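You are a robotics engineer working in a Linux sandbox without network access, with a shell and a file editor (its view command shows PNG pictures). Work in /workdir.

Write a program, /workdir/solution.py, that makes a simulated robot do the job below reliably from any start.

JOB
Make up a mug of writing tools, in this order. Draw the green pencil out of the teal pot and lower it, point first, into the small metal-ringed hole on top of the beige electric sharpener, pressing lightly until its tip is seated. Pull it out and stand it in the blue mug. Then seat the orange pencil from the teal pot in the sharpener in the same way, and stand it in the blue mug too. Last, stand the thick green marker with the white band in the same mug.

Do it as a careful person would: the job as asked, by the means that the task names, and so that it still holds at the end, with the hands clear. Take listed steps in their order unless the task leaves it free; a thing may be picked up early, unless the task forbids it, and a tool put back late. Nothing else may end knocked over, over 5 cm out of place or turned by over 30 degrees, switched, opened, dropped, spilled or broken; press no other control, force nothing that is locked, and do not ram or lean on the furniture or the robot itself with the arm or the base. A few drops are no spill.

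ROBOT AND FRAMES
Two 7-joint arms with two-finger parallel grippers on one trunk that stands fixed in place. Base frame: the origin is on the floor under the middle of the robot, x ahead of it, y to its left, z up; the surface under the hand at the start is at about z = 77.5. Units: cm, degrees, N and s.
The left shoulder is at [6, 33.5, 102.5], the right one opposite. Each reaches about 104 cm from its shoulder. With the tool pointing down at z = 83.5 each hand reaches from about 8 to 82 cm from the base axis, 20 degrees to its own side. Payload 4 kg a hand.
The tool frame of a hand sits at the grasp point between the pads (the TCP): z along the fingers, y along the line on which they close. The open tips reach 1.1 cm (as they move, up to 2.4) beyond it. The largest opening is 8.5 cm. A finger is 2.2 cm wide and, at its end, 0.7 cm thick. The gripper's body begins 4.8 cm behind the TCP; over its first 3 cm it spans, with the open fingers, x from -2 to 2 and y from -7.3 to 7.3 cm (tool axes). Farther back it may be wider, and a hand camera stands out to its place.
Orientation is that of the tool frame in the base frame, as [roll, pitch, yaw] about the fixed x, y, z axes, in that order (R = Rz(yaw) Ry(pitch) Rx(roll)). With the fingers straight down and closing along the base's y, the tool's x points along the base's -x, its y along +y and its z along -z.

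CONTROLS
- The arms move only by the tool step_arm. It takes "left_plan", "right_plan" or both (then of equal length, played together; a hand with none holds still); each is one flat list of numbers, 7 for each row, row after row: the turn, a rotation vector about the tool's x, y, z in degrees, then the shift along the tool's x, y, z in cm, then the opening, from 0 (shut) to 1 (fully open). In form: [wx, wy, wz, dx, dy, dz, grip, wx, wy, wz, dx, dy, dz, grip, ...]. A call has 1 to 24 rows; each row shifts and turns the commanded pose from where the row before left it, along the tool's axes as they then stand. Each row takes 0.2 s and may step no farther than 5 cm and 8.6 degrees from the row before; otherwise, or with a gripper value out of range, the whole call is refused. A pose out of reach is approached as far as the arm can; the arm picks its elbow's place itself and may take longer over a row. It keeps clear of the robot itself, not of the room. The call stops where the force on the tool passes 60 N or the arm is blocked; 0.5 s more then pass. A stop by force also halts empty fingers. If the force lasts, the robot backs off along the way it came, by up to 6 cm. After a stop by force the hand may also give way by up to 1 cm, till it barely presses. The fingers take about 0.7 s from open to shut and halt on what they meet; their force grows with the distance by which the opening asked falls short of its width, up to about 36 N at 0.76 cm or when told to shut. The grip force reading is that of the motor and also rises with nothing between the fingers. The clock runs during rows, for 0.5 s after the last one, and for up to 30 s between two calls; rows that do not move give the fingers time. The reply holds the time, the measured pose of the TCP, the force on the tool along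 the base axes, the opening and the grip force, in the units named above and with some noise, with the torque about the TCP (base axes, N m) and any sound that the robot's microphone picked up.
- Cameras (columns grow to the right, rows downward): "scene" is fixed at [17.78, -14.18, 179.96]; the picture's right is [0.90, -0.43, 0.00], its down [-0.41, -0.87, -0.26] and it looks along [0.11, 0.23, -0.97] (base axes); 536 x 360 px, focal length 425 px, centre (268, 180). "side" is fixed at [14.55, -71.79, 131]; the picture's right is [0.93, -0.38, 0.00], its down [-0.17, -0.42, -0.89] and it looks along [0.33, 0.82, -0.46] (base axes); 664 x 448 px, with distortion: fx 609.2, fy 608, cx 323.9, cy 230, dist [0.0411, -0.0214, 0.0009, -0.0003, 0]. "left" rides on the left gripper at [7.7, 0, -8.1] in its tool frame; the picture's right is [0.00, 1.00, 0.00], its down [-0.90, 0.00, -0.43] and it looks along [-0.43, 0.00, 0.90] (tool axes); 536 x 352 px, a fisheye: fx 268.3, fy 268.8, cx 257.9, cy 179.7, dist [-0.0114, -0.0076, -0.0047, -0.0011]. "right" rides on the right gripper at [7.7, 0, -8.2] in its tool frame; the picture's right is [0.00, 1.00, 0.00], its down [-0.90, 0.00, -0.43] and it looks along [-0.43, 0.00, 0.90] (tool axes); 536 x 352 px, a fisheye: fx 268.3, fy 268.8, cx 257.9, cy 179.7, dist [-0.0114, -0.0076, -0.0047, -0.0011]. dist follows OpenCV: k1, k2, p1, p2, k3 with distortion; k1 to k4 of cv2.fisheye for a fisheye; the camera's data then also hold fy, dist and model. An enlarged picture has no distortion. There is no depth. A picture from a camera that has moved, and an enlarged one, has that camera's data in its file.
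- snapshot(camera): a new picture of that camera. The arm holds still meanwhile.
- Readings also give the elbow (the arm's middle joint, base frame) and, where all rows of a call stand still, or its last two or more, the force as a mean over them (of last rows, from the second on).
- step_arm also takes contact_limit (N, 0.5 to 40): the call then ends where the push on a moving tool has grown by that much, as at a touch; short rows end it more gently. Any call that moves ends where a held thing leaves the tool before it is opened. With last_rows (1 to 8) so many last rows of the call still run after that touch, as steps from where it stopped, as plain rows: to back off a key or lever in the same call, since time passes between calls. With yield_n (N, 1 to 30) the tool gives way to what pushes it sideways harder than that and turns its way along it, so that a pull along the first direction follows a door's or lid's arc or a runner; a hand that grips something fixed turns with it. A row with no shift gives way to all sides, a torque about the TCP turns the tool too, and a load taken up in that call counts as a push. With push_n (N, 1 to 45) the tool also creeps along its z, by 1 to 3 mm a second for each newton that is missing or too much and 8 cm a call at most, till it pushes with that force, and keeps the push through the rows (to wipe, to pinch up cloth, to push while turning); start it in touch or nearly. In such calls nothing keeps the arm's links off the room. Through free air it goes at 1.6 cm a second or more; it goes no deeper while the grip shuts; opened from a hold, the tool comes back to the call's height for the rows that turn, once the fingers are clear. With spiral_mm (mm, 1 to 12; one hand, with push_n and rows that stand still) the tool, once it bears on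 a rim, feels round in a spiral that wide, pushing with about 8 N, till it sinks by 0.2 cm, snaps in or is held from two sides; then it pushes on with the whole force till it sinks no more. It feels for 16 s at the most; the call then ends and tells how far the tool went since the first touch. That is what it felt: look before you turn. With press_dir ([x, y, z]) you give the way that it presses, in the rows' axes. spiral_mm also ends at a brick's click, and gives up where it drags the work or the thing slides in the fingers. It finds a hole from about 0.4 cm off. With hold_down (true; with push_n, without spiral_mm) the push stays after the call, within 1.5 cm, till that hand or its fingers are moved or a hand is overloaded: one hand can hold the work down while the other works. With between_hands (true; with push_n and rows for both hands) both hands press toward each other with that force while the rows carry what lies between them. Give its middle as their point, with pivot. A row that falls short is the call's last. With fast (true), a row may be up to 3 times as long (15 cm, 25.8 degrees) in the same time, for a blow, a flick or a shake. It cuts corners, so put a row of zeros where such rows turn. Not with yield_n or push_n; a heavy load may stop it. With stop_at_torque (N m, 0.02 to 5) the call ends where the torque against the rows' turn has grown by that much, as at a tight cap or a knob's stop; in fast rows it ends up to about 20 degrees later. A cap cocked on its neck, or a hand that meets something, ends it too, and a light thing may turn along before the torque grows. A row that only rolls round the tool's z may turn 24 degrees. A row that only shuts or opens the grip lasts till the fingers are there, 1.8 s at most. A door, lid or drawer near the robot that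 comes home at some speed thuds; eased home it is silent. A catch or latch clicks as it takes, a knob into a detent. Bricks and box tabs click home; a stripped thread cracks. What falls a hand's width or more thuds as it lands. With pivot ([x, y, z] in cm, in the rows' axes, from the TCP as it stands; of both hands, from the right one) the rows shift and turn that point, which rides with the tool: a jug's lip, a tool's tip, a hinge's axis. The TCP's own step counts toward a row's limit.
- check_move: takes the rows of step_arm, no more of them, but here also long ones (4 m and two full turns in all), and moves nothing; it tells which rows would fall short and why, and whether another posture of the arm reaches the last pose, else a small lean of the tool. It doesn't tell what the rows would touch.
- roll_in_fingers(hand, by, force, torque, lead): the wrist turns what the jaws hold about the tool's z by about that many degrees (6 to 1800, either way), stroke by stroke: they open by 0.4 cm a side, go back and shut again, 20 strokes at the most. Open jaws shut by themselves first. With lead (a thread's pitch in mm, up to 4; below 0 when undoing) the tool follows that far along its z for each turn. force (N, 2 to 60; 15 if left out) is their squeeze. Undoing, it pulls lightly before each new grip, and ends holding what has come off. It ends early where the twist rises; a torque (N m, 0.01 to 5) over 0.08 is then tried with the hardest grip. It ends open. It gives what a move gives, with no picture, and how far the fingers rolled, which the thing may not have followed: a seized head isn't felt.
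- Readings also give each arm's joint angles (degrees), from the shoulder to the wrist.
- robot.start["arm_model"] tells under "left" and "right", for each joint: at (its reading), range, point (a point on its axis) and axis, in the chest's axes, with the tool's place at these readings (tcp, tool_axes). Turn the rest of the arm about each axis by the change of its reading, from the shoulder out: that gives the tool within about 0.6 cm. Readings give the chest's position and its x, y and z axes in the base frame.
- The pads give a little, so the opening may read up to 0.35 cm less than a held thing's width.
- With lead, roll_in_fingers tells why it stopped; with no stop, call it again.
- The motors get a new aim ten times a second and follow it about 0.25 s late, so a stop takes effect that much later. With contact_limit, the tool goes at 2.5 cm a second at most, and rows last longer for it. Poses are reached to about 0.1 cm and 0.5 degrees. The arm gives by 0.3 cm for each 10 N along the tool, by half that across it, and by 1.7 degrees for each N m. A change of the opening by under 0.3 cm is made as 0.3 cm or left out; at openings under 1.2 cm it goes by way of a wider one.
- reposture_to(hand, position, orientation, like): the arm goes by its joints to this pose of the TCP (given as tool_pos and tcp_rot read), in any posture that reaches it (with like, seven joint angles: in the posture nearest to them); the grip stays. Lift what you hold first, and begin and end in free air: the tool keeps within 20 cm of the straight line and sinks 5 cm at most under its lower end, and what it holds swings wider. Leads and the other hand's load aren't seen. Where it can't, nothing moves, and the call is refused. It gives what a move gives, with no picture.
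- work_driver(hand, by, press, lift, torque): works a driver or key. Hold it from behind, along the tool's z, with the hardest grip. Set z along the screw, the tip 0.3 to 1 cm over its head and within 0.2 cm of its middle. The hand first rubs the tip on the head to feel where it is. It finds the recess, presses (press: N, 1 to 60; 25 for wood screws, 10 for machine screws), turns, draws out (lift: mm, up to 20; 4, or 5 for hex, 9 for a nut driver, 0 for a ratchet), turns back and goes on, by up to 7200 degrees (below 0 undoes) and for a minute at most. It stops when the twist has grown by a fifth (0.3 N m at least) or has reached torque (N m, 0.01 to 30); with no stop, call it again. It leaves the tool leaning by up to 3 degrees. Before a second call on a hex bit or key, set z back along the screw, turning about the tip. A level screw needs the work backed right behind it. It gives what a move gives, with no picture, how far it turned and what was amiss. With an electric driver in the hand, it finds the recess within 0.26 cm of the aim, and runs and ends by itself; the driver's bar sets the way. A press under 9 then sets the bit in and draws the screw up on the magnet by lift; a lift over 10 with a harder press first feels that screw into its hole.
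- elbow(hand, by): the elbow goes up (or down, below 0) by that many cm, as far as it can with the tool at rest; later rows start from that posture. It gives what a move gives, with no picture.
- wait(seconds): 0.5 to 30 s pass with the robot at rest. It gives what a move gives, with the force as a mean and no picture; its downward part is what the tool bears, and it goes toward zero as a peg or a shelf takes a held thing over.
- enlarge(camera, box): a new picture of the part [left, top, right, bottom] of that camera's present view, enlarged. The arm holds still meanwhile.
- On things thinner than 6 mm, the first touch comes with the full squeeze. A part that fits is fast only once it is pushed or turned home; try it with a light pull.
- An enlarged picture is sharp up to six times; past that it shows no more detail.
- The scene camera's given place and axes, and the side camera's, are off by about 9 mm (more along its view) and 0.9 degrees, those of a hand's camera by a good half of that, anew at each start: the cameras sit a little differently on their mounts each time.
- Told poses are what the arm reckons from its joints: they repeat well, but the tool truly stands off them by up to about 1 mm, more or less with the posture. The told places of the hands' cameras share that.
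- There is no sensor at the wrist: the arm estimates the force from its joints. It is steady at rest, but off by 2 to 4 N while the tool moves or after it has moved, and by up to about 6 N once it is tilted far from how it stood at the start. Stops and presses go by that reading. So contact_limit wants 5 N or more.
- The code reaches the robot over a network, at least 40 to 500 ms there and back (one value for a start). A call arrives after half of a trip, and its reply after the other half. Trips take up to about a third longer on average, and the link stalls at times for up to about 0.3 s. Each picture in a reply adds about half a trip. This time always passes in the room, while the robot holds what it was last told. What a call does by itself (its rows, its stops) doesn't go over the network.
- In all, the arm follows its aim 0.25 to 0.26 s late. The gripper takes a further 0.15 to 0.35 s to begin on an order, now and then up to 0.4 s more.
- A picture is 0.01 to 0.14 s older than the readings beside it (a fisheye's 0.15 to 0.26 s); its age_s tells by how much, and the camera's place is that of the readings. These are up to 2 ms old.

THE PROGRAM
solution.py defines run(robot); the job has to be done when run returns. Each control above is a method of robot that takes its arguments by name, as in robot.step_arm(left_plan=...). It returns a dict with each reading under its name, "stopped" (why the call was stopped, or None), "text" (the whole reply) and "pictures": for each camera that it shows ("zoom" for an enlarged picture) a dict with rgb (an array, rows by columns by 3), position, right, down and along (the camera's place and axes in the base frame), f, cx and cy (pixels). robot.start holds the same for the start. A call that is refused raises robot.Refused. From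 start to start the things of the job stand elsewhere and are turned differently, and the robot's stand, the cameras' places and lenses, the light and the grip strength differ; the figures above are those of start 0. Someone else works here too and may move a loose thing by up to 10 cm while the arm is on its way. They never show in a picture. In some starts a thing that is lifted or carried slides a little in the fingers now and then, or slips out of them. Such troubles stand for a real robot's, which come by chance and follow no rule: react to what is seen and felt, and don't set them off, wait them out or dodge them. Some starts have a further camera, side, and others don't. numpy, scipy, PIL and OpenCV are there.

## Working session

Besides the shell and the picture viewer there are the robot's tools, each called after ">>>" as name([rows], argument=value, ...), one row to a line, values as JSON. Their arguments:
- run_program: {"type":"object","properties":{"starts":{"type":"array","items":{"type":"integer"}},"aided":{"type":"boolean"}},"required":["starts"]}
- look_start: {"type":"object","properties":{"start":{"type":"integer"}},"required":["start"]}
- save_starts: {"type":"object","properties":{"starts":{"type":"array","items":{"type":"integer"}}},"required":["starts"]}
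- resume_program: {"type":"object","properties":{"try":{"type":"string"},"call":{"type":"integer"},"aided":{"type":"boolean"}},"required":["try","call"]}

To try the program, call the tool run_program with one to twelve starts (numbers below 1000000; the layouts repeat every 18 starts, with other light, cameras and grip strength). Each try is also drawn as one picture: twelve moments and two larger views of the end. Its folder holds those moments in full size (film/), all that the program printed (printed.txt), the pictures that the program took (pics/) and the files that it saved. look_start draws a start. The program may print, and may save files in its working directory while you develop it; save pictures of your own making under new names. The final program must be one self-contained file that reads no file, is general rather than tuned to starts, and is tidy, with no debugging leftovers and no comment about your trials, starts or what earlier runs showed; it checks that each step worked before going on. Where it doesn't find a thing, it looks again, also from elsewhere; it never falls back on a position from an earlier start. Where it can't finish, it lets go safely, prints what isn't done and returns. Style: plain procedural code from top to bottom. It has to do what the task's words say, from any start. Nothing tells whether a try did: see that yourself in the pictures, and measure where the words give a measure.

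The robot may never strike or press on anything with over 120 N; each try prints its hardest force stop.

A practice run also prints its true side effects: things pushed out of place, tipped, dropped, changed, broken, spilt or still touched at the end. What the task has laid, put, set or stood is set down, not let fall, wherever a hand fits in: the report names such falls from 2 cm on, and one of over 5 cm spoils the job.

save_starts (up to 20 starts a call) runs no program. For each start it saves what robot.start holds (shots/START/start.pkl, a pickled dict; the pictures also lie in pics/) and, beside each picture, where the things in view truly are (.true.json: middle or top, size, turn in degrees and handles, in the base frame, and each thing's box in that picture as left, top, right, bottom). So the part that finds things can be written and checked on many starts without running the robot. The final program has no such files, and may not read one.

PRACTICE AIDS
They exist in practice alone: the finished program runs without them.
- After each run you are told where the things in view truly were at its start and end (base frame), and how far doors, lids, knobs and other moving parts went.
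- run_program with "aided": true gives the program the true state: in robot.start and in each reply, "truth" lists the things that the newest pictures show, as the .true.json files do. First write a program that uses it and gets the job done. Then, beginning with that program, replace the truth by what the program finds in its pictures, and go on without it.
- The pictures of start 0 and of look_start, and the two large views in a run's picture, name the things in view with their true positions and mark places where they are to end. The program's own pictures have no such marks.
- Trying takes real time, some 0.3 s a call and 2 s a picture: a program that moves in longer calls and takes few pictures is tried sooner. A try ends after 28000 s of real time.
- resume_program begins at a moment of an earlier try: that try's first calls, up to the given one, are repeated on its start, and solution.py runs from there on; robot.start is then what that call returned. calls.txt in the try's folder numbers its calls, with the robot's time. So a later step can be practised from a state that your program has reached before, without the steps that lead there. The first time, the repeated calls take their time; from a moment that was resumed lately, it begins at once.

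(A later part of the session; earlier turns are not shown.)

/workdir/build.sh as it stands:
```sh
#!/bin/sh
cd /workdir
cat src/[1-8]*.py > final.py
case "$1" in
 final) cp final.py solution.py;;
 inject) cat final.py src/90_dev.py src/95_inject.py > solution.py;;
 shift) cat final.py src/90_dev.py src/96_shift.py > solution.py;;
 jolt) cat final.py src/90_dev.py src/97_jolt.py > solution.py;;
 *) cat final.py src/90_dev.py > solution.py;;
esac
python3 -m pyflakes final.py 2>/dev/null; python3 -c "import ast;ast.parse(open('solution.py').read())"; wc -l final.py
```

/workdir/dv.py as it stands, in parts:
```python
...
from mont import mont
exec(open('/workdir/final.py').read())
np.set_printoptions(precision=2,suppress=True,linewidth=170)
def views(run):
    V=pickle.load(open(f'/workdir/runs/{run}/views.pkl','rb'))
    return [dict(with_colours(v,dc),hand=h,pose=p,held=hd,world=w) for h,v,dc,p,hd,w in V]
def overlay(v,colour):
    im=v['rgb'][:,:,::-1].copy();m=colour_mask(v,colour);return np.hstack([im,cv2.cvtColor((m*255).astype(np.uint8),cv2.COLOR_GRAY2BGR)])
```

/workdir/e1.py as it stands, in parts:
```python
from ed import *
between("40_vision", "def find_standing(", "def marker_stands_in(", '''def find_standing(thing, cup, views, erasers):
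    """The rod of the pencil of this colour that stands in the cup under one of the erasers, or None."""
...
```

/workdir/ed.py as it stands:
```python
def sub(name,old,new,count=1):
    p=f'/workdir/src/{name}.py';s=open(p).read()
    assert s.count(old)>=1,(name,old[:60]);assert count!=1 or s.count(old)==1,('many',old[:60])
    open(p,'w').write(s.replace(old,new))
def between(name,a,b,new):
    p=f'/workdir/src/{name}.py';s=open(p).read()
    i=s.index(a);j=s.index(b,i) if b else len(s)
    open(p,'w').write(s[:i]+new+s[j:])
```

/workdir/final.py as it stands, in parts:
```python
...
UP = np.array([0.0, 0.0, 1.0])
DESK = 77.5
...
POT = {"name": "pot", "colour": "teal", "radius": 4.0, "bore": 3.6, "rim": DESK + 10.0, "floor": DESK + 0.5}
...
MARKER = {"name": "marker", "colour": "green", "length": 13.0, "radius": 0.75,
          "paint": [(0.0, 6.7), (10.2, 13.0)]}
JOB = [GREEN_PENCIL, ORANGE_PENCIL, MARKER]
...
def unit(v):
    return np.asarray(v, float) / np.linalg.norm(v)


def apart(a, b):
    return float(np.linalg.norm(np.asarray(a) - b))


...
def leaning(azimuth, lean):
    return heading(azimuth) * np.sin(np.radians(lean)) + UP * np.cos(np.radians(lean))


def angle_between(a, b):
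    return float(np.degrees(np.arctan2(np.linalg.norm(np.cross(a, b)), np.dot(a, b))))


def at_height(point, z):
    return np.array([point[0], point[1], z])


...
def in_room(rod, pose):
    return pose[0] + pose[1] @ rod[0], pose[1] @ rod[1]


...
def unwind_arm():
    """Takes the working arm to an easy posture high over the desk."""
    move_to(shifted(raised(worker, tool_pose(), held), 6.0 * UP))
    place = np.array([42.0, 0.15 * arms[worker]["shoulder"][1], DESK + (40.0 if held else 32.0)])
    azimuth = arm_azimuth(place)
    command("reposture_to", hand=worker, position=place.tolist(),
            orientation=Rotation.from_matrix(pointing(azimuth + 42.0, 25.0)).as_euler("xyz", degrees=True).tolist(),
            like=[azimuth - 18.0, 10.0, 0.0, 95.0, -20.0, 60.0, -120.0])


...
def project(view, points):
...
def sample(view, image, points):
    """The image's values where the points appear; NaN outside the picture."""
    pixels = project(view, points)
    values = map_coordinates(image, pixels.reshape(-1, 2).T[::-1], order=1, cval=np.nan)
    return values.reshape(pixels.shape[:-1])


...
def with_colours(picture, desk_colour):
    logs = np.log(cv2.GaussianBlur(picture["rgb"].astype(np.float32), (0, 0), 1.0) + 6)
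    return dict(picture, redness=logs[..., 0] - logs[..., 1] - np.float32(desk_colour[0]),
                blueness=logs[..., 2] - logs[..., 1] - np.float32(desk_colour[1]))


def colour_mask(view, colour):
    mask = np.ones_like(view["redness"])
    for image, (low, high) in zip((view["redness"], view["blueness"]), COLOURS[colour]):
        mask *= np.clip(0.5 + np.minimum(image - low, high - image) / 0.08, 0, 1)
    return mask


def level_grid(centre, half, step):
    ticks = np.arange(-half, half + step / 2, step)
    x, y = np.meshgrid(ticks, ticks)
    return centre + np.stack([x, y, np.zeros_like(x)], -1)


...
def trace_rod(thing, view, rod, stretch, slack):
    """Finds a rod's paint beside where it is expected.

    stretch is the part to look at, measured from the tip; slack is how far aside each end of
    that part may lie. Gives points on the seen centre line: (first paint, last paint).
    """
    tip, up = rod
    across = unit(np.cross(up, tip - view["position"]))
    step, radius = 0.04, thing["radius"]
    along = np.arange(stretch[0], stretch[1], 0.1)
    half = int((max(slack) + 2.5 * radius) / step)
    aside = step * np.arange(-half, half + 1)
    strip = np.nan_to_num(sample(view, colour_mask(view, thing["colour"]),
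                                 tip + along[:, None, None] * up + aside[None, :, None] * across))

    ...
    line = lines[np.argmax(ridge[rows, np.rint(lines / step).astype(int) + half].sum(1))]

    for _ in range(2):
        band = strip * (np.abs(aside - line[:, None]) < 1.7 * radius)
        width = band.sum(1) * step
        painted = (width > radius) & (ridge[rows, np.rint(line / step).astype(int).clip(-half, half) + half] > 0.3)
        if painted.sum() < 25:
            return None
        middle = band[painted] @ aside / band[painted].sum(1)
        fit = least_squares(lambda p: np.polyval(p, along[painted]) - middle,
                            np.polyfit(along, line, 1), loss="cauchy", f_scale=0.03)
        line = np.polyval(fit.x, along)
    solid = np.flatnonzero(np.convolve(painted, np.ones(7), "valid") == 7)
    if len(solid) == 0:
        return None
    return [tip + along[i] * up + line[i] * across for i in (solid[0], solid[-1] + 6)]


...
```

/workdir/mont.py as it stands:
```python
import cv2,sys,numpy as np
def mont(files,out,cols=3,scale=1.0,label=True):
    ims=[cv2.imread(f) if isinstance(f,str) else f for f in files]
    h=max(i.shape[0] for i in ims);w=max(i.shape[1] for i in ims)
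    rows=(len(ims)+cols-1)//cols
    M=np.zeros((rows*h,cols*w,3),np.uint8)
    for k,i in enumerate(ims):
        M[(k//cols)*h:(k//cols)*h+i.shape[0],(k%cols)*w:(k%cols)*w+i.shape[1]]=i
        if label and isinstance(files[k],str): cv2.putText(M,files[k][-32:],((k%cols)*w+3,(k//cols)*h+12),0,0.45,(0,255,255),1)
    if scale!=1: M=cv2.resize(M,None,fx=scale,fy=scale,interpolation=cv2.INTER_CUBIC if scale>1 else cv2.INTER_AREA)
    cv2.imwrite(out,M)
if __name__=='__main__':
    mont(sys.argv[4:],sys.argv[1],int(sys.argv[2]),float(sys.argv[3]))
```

View /workdir/v/a.png

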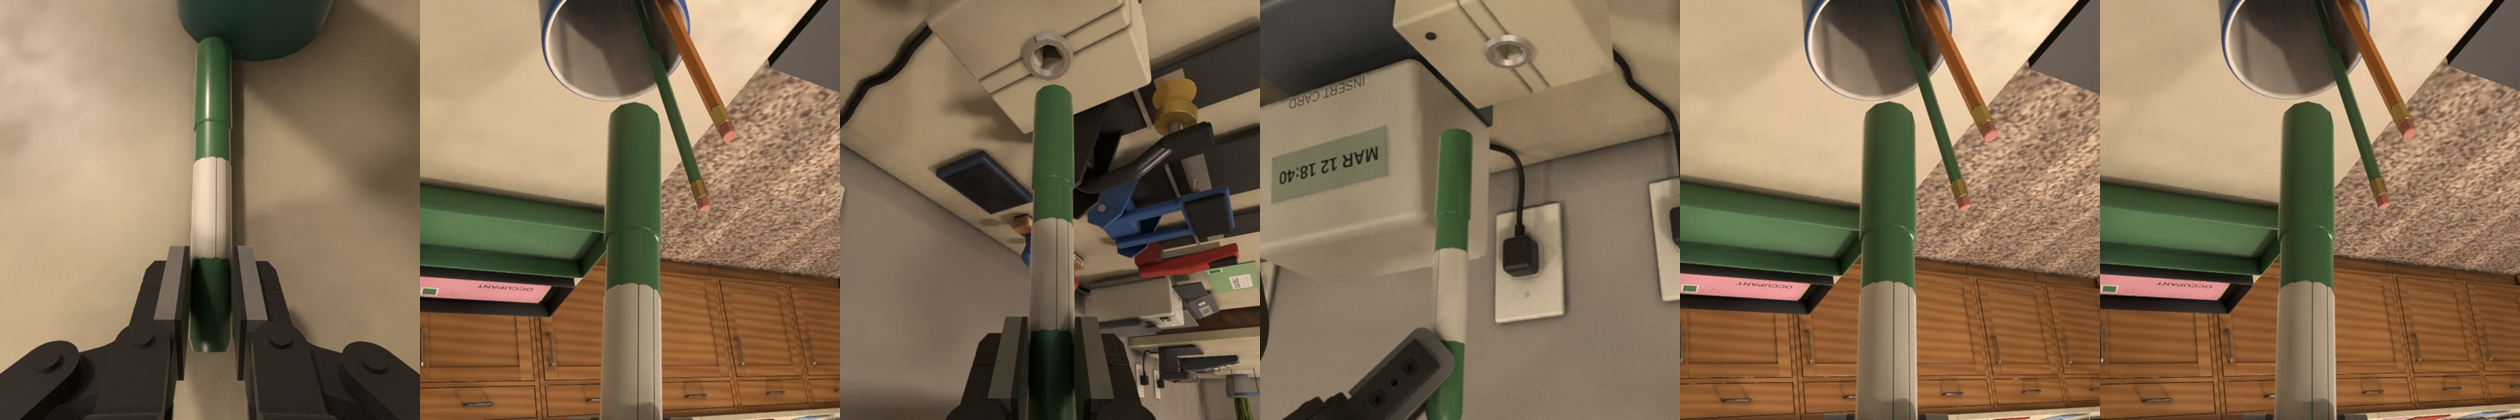

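```bash
cd /workdir && cat dv.py; ls runs/021_start8808/pics | head -8; cat > t45.py <<'E'
exec(open('final.py').read())
import json
from PIL import Image
np.set_printoptions(precision=2,suppress=True,linewidth=200)
d='runs/021_start8808/pics/'
def load(n):
    p={k:(np.array(v) if isinstance(v,list) else v) for k,v in json.load(open(d+n+'.json')).items()}
    p['rgb']=np.array(Image.open(d+n+'.png').convert('RGB'));return p
s=load('000_right')
plain=with_colours(s,(0,0));desk=level_grid(at_height(s['position'],DESK)+[7.7,0,0],12,.5)
dc=[np.nanmedian(sample(s,plain[n],desk)) for n in('redness','blueness')];print(dc)
ims=[]
for n in (331,346):
    v=with_colours(load(f'{n}_zoom'),dc)
    ims.append(np.hstack([v['rgb'],np.repeat((colour_mask(v,'green')*255).astype(np.uint8)[...,None],3,2)]))
Image.fromarray(np.vstack(ims)).resize((800,800)).save('v/a.png')
E
python3 t45.py
```

```text
import pickle,time,sys
from mont import mont
exec(open('/workdir/final.py').read())
np.set_printoptions(precision=2,suppress=True,linewidth=170)
def views(run):
    V=pickle.load(open(f'/workdir/runs/{run}/views.pkl','rb'))
    return [dict(with_colours(v,dc),hand=h,pose=p,held=hd,world=w) for h,v,dc,p,hd,w in V]
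def overlay(v,colour):
    im=v['rgb'][:,:,::-1].copy();m=colour_mask(v,colour);return np.hstack([im,cv2.cvtColor((m*255).astype(np.uint8),cv2.COLOR_GRAY2BGR)])
000_left.json
000_left.png
000_right.json
000_right.png
000_scene.json
000_scene.png
000_side.json
000_side.png
[np.float32(0.14793156), np.float32(-0.2562977)]
```

View /workdir/v/a.png

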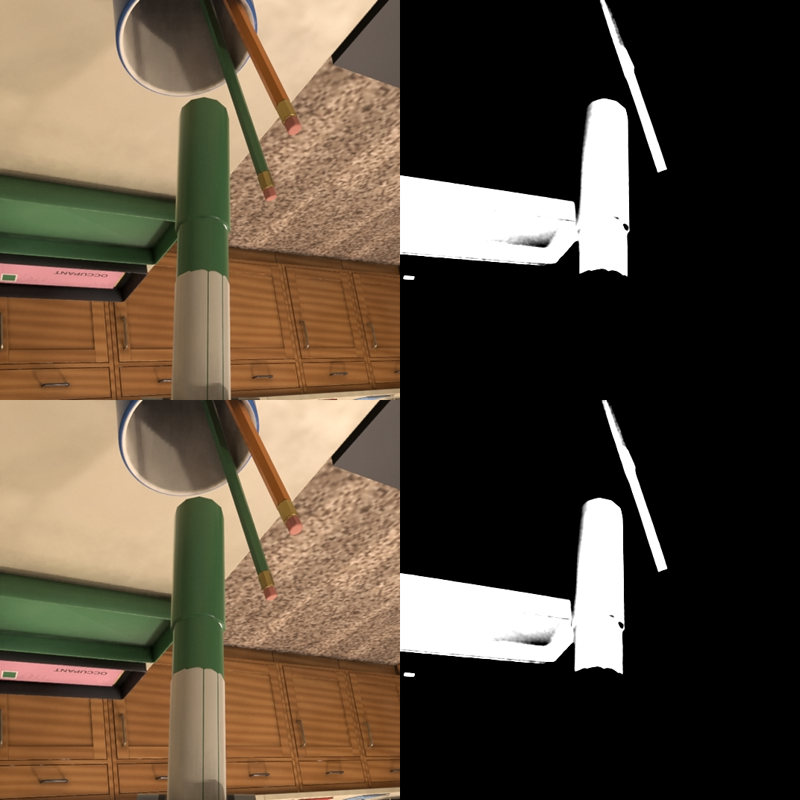

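```bash
cd /workdir && cp solution.py final_021.py && ./build.sh
```

```text
1402 final.py
```

>>> run_program(starts=[8808], aided=true)

```text
start 8808: the program ran to its end; ended at 497 s after 359 calls; force stops 0; side effects: none; picture: runs/022_start8808/film.png
truly, at the start (base frame, cm): pencil middle [38.7, -7.0, 86.7], turned -36.0 degrees; mug blue top [37.2, 38.5, 78.2], turned -37.0 degrees; pencil middle [38.7, -3.0, 86.7], turned 36.0 degrees; marker middle [34.0, -15.5, 78.2], turned 180.0 degrees; pencil middle [35.0, -8.2, 86.7], turned -108.0 degrees; pencil middle [32.6, -5.0, 86.7], turned 180.0 degrees; pencil middle [35.0, -1.8, 86.7], turned 108.0 degrees; store receipt middle [50.5, 20.5, 77.5], turned -88.0 degrees; teal pencil pot middle [36.0, -5.0, 82.5], turned 180.0 degrees; mug middle [38.6, 37.4, 82.2], turned -37.0 degrees; index card middle [50.5, 6.5, 77.5], turned -90.0 degrees; gift certificate middle [50.5, -8.0, 77.5], turned -92.0 degrees; time card middle [50.5, -22.5, 77.5], turned -87.0 degrees; expense card middle [50.5, 35.0, 77.5], turned -93.0 degrees; hole punch lever middle [68.4, 27.0, 83.3], turned to -0.0 degrees (shut 0.0, open 11.0); seal embosser lever middle [69.1, 12.0, 83.8], turned to -0.0 degrees (shut 0.0, open 11.0)
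truly, at the end (base frame, cm): pencil middle [34.1, 39.1, 86.9], turned -1.0 degrees; mug blue top [37.2, 38.5, 78.2], turned -37.0 degrees; pencil middle [35.8, 35.7, 86.9], turned 55.0 degrees; marker middle [39.6, 38.3, 84.7], turned 87.0 degrees; pencil middle [46.8, -43.0, 77.8], turned 2.0 degrees; pencil middle [50.2, -43.0, 77.8], turned 178.0 degrees; pen middle [53.2, -43.0, 77.9], turned 0.0 degrees; out tray middle [34.0, 74.0, 79.0], turned 0.0 degrees; parcel middle [32.0, -58.0, 81.0], turned -95.0 degrees; thick envelope middle [53.0, 69.0, 77.8], turned -94.0 degrees; adding machine zero key middle [63.4, -40.5, 80.2], slid to -0.0 (shut 0.0, open 0.3); adding machine clear key middle [63.4, -37.4, 80.2], slid to -0.0 (shut 0.0, open 0.3); adding machine three key middle [66.4, -43.6, 80.9], slid to -0.0 (shut 0.0, open 0.3); adding machine total key middle [66.4, -46.7, 80.9], slid to -0.0 (shut 0.0, open 0.3); adding machine two key middle [66.4, -40.5, 80.9], slid to -0.0 (shut 0.0, open 0.3); adding machine one key middle [66.4, -37.4, 80.9], slid to -0.0 (shut 0.0, open 0.3)
truly, parts that move: hole punch lever turns from 0 (shut) to 11 (open) degrees: -0 at the start, -0 to -0 on the way, -0 at the end; seal embosser lever turns from 0 (shut) to 11 (open) degrees: -0 at the start, -0 to -0 on the way, -0 at the end; adding machine clear key slides from 0 (shut) to 3 (open) mm: -0 at the start, -0 to -0 on the way, -0 at the end; adding machine four key slides from 0 (shut) to 3 (open) mm: -0 at the start, -0 to -0 on the way, -0 at the end; adding machine one key slides from 0 (shut) to 3 (open) mm: -0 at the start, -0 to -0 on the way, -0 at the end; adding machine seven key slides from 0 (shut) to 3 (open) mm: -0 at the start, -0 to -0 on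 the way, -0 at the end; stapler lever turns from 0 (shut) to 11 (open) degrees: -0 at the start, -0 to -0 on the way, -0 at the end; adding machine zero key slides from 0 (shut) to 3 (open) mm: -0 at the start, -0 to -0 on the way, -0 at the end
marker: the marker seemed to have slid and was measured again
Both pencils were seated in the sharpener, and all three things stand in the mug.
```

```bash
cd /workdir && md5sum solution.py final.py final_021.py && n=$(grep -n "take_lying marker" runs/022_start8808/dev.txt | head -1 | cut -d: -f1) && tail -n +$n runs/022_start8808/dev.txt | grep -E "look |seen_aside|grip|!!" | cut -c1-200 | head -30
```

```text
581889ede2c4ca81fcf0f883ff4ecfdb  solution.py
7cb34748e17cf1f0a3d0526098242c61  final.py
7cb34748e17cf1f0a3d0526098242c61  final_021.py
     -> lying_grips <19>
       look 58 right
       look 59 right
       -> seen_aside [0.16 view [[34.02 -8.84 78.25] [ 33.81 -21.74  78.25]]]
     look 60 right
     -> seen_aside [0.59 view [[41.18 30.81 98.25] [ 42.92  31.04 103.86]]]
     -> grip_is_unchanged False
         look 61 right
         look 62 left
          grip [ 7.46  0.2  10.01] [-40.48  -0.48 -40.55] tip-ring [-1.56 -2.19  4.97] ring [69.75 -3.16 87.6 ]
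     !! stand_in Setback('the marker seemed to have slid and was measured again')
     look 63 right
     -> seen_aside [0.20 view [[41.53 31.08 98.19] [ 42.72  31.01 104.28]]]
     -> grip_is_unchanged True
     look 64 right
     look 65 right
       look 66 right
       look 67 right
       look 68 right
   look 69 right
   look 70 right
   look 71 right
```

```bash
cd /workdir && cat > t46.py <<'E'
exec(open('dv.py').read())
V=views('022_start8808')
ims=[]
for k in (60,63):
    v=V[k];thing=MARKER;rod=in_room(v['held']['rod'],v['pose'])
    tr=trace_rod(thing,v,rod,(-2,7),(1,1))
    across=unit(np.cross(rod[1],rod[0]-v['position']))
    print(k,[((p-rod[0])@rod[1],(p-rod[0])@across) for p in tr])
    im=overlay(v,'green').copy()
    for off in (0,536):
        a,b=project(v,[rod[0],rod[0]+7*rod[1]]);cv2.line(im,(int(a[0])+off,int(a[1])),(int(b[0])+off,int(b[1])),(255,0,0),1)
        a,b=project(v,tr);cv2.line(im,(int(a[0])+off,int(a[1])),(int(b[0])+off,int(b[1])),(0,0,255),2)
    ims.append(im)
cv2.imwrite('v/a.png',cv2.resize(np.vstack(ims),(800,800)))
E
python3 t46.py
```

```text
60 [(np.float64(-0.4999999999999948), np.float64(0.5834626606157378)), (np.float64(5.300000000000004), np.float64(-0.3711038338414257))]
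63 [(np.float64(-0.3000000000000014), np.float64(0.26856104371680467)), (np.float64(5.400000000000015), np.float64(-0.5833599923043566))]
```

View /workdir/v/a.png

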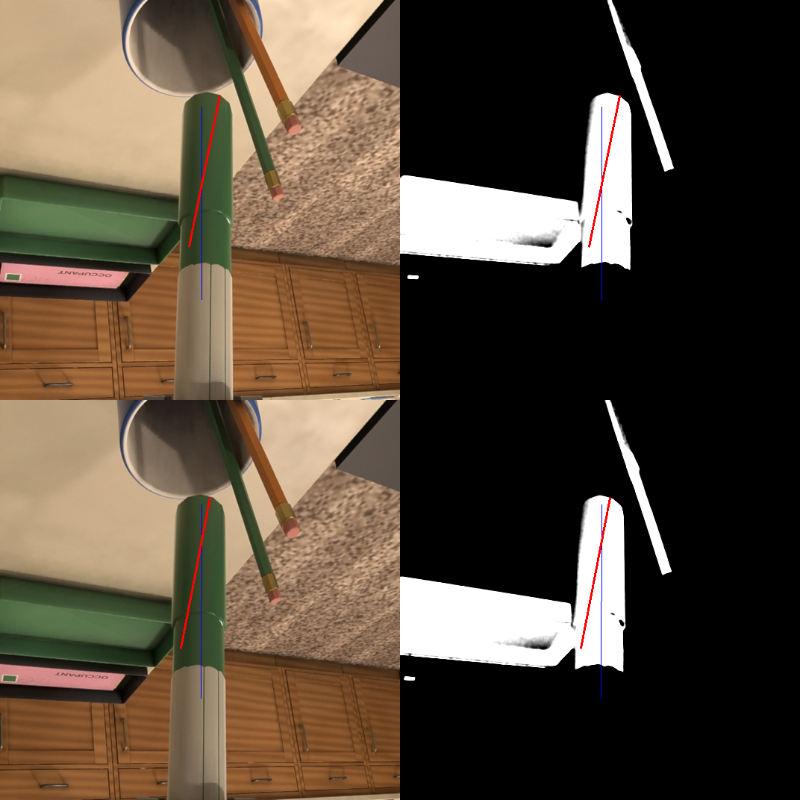

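```bash
cd /workdir && python3 - <<'E'
from ed import *
sub('40_vision','''        middle = band[painted] @ aside / band[painted].sum(1)
        fit = least_squares(lambda p: np.polyval(p, along[painted]) - middle,
''','''        alone = painted & (width < 1.1 * np.percentile(width[painted], 30) + step)
        middle = band[alone] @ aside / band[alone].sum(1)
        fit = least_squares(lambda p: np.polyval(p, along[alone]) - middle,
''')
E
./build.sh; cat > t47.py <<'E'
import glob
old={};exec(open('/workdir/final_021.py').read(),old)
exec(open('dv.py').read())
rows=[]
for run in sorted(glob.glob('runs/02[02]_*')+glob.glob('runs/017_*')):
    try: V=pickle.load(open(run+'/views.pkl','rb'))
    except Exception: continue
    for k,(h,v,dc,pose,hd,w) in enumerate(V):
        if not hd: continue
        rod=in_room(hd['rod'],pose);thing=hd['thing']
        px=project(v,[rod[0],rod[0]+7*rod[1]])
        if px.min()<0 or px.max()>536: continue
        v=with_colours(v,dc)
        atring=apart(rod[0][:2],w['ring'][:2])<4 and rod[0][2]<94
        args=((-2.5,10.5),(.6,.6)) if atring else ((-2,7),(1,1))
        a=old['trace_rod'](thing,v,rod,*args);b=trace_rod(thing,v,rod,*args)
        if not a and not b: continue
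        if not a or not b: print('only one',run,k,thing['name'],bool(a),bool(b));continue
        across=unit(np.cross(rod[1],rod[0]-v['position']))
        A=np.array([(p-rod[0])@across for p in a]);B=np.array([(p-rod[0])@across for p in b])
        rows.append((run[5:],k,thing['name'],h,atring,A,B,(b[0]-a[0])@rod[1]))
for name in ('green pencil','orange pencil','marker'):
  for ring in (True,False):
    R=[r for r in rows if r[2]==name and r[4]==ring]
    if R:
        D=np.array([np.abs(r[5]-r[6]).max() for r in R])
        print(name,'ring' if ring else 'carry',len(R),'change p50 %.3f p95 %.3f max %.3f'%(np.median(D),np.percentile(D,95),D.max()),'| max aside old %.2f new %.2f'%(max(np.abs(r[5]).max() for r in R),max(np.abs(r[6]).max() for r in R)),'along change max %.1f'%max(abs(r[7]) for r in R))
for r in sorted(rows,key=lambda r:-np.abs(r[5]-r[6]).max())[:14]: print(*r[:7])
E
python3 t47.py
```

```text
1403 final.py
green pencil ring 166 change p50 0.000 p95 0.011 max 0.024 | max aside old 0.68 new 0.68 along change max 0.0
green pencil carry 41 change p50 0.000 p95 0.015 max 0.028 | max aside old 0.15 new 0.15 along change max 0.0
orange pencil ring 156 change p50 0.000 p95 0.016 max 0.026 | max aside old 0.65 new 0.65 along change max 0.0
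orange pencil carry 38 change p50 0.000 p95 0.011 max 0.088 | max aside old 0.16 new 0.16 along change max 0.0
marker ring 2 change p50 0.000 p95 0.000 max 0.000 | max aside old 0.20 new 0.20 along change max 0.0
marker carry 39 change p50 0.000 p95 0.417 max 0.527 | max aside old 0.58 new 0.33 along change max 0.1
017_start7210 88 marker right False [ 0.21 -0.56] [ 0.07 -0.03]
022_start8808 63 marker right False [ 0.27 -0.58] [ 0.06 -0.13]
022_start8808 60 marker right False [ 0.58 -0.37] [0.33 0.04]
017_start7214 81 orange pencil right False [ 0.02 -0.01] [ 0.05 -0.1 ]
020_start7224 58 marker right False [-0.05 -0.17] [-0.07 -0.13]
020_start7226 24 green pencil right False [0.11 0.07] [0.1 0.1]
017_start7217 41 orange pencil right True [-0.02 -0.02] [-0.02  0.01]
017_start7214 78 orange pencil right True [-0.02 -0.02] [-0.02  0.01]
020_start7222 19 green pencil right True [0.03 0.04] [0.03 0.01]
022_start8808 47 orange pencil right False [ 0.02 -0.08] [ 0.02 -0.05]
017_start7214 24 green pencil right True [-0.02 -0.02] [-0.03  0.01]
020_start7219 49 orange pencil right True [0.   0.01] [-0.    0.03]
020_start7219 25 green pencil right True [0.03 0.02] [0.02 0.04]
020_start7219 29 green pencil right True [0.02 0.01] [0.02 0.03]
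```

```bash
cd /workdir && python3 - <<'E'
from ed import *
sub('40_vision','''(width < 1.1 * np.percentile(width[painted], 30) + step)''','''(width <= max(2.3 * radius, np.median(width[painted])))''')
E
./build.sh; python3 t47.py; cat > t48.py <<'E'
import glob
old={};exec(open('/workdir/final_021.py').read(),old)
exec(open('dv.py').read())
E_={'old':[],'new':[]}
for run in sorted(glob.glob('runs/020_*')):
    V=views(run[5:]);L=open(run+'/dev.txt').read().split('\n')
    starts=[i for i,l in enumerate(L) if l.strip().startswith('inspect pot')][:2]
    for i,thing,az in zip(starts,JOB,(-36,36)):
        ks=[int(l.split()[1]) for l in L[i:i+25] if l.strip().startswith('look ')][:3]
        vs=[V[k] for k in ks];w=vs[-1]['world']
        out=[]
        for tag,g in (('old',old),('new',globals())):
            g['world'].update(w)
            er=[p for p,_ in g['find_erasers'](vs,w['pot']+7.5*UP,.25)]
            rod=g['find_standing'](thing,POT,vs,er);out.append(rod)
            E_[tag].append(angle_between(rod[1],leaning(az,10.2)))
        E_.setdefault('d',[]).append(apart(*[r[0]+14.8*r[1] for r in out]))
print({k:(round(np.mean(v),3),round(np.max(v),3)) for k,v in E_.items()})
E
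python3 t48.py
```

```text
1403 final.py
green pencil ring 166 change p50 0.000 p95 0.000 max 0.001 | max aside old 0.68 new 0.68 along change max 0.0
green pencil carry 41 change p50 0.000 p95 0.000 max 0.001 | max aside old 0.15 new 0.15 along change max 0.0
orange pencil ring 156 change p50 0.000 p95 0.002 max 0.008 | max aside old 0.65 new 0.65 along change max 0.0
orange pencil carry 38 change p50 0.000 p95 0.000 max 0.000 | max aside old 0.16 new 0.16 along change max 0.0
marker ring 2 change p50 0.000 p95 0.000 max 0.000 | max aside old 0.20 new 0.20 along change max 0.0
marker carry 39 change p50 0.000 p95 0.267 max 0.527 | max aside old 0.58 new 0.53 along change max 0.1
017_start7210 88 marker right False [ 0.21 -0.56] [ 0.07 -0.03]
022_start8808 63 marker right False [ 0.27 -0.58] [ 0.07 -0.15]
022_start8808 60 marker right False [ 0.58 -0.37] [ 0.53 -0.12]
020_start7224 58 marker right False [-0.05 -0.17] [-0.07 -0.14]
020_start7222 55 marker right False [-0.22 -0.01] [-0.19  0.02]
017_start7210 87 marker right False [-0.02 -0.04] [-0.   -0.04]
017_start7214 72 orange pencil right True [0.1  0.07] [0.1  0.08]
022_start8808 64 marker right False [ 0.04 -0.07] [ 0.03 -0.06]
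020_start7224 59 marker right False [-0.04 -0.07] [-0.05 -0.06]
017_start7217 41 orange pencil right True [-0.02 -0.02] [-0.02 -0.01]
017_start7214 78 orange pencil right True [-0.02 -0.02] [-0.02 -0.01]
017_start7210 72 orange pencil right True [0.03 0.04] [0.03 0.04]
017_start7217 39 orange pencil right True [-0.01 -0.  ] [-0. -0.]
017_start7209 37 orange pencil right True [0.02 0.03] [0.03 0.03]
{'old': (np.float64(0.568), np.float64(0.951)), 'new': (np.float64(0.559), np.float64(0.938)), 'd': (np.float64(0.001), np.float64(0.005))}
```

```bash
cd /workdir && python3 - <<'E'
from ed import *
sub('40_vision','''(width <= max(2.3 * radius, np.median(width[painted])))''','''(width <= max(2 * radius + 0.12, np.percentile(width[painted], 30)))''')
E
./build.sh; python3 t47.py | head -12; python3 t48.py; grep -n -B8 -A8 "alone = " final.py
```

```text
1403 final.py
green pencil ring 166 change p50 0.000 p95 0.000 max 0.001 | max aside old 0.68 new 0.68 along change max 0.0
green pencil carry 41 change p50 0.000 p95 0.000 max 0.001 | max aside old 0.15 new 0.15 along change max 0.0
orange pencil ring 156 change p50 0.000 p95 0.001 max 0.004 | max aside old 0.65 new 0.65 along change max 0.0
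orange pencil carry 38 change p50 0.000 p95 0.000 max 0.000 | max aside old 0.16 new 0.16 along change max 0.0
marker ring 2 change p50 0.000 p95 0.000 max 0.000 | max aside old 0.20 new 0.20 along change max 0.0
marker carry 39 change p50 0.000 p95 0.416 max 0.527 | max aside old 0.58 new 0.33 along change max 0.1
017_start7210 88 marker right False [ 0.21 -0.56] [ 0.07 -0.03]
022_start8808 63 marker right False [ 0.27 -0.58] [ 0.06 -0.14]
022_start8808 60 marker right False [ 0.58 -0.37] [0.33 0.04]
020_start7222 55 marker right False [-0.22 -0.01] [-0.3   0.04]
020_start7224 58 marker right False [-0.05 -0.17] [-0.07 -0.13]
017_start7210 87 marker right False [-0.02 -0.04] [-0.   -0.04]
{'old': (np.float64(0.568), np.float64(0.951)), 'new': (np.float64(0.567), np.float64(0.95)), 'd': (np.float64(0.001), np.float64(0.004))}
643-    line = lines[np.argmax(ridge[rows, np.rint(lines / step).astype(int) + half].sum(1))]
644-
645-    for _ in range(2):
646-        band = strip * (np.abs(aside - line[:, None]) < 1.7 * radius)
647-        width = band.sum(1) * step
648-        painted = (width > radius) & (ridge[rows, np.rint(line / step).astype(int).clip(-half, half) + half] > 0.3)
649-        if painted.sum() < 25:
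650-            return None
651:        alone = painted & (width <= max(2 * radius + 0.12, np.percentile(width[painted], 30)))
652-        middle = band[alone] @ aside / band[alone].sum(1)
653-        fit = least_squares(lambda p: np.polyval(p, along[alone]) - middle,
654-                            np.polyfit(along, line, 1), loss="cauchy", f_scale=0.03)
655-        line = np.polyval(fit.x, along)
656-    solid = np.flatnonzero(np.convolve(painted, np.ones(7), "valid") == 7)
657-    if len(solid) == 0:
658-        return None
659-    return [tip + along[i] * up + line[i] * across for i in (solid[0], solid[-1] + 6)]
```

```bash
cd /workdir && python3 - <<'E'
from ed import *
sub('40_vision','''    that part may lie. Gives points on the seen centre line: (first paint, last paint).
''','''    that part may lie. Gives points on the seen centre line: (first paint, last paint).
    Where something else of the same colour makes the rod look too wide, that line is not fitted.
''')
E
./build.sh final && python3 lint.py && awk 'length>120' solution.py | wc -l && md5sum solution.py final.py && rm -rf src_v6 && cp -r src src_v6 && cp solution.py final_023.py
```

```text
1404 final.py
unused top []
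swap_hands undefined set() unused set() shadows {'worker', 'watcher'}
0
ac3b3c86095a920025672204102b7660  solution.py
ac3b3c86095a920025672204102b7660  final.py
```

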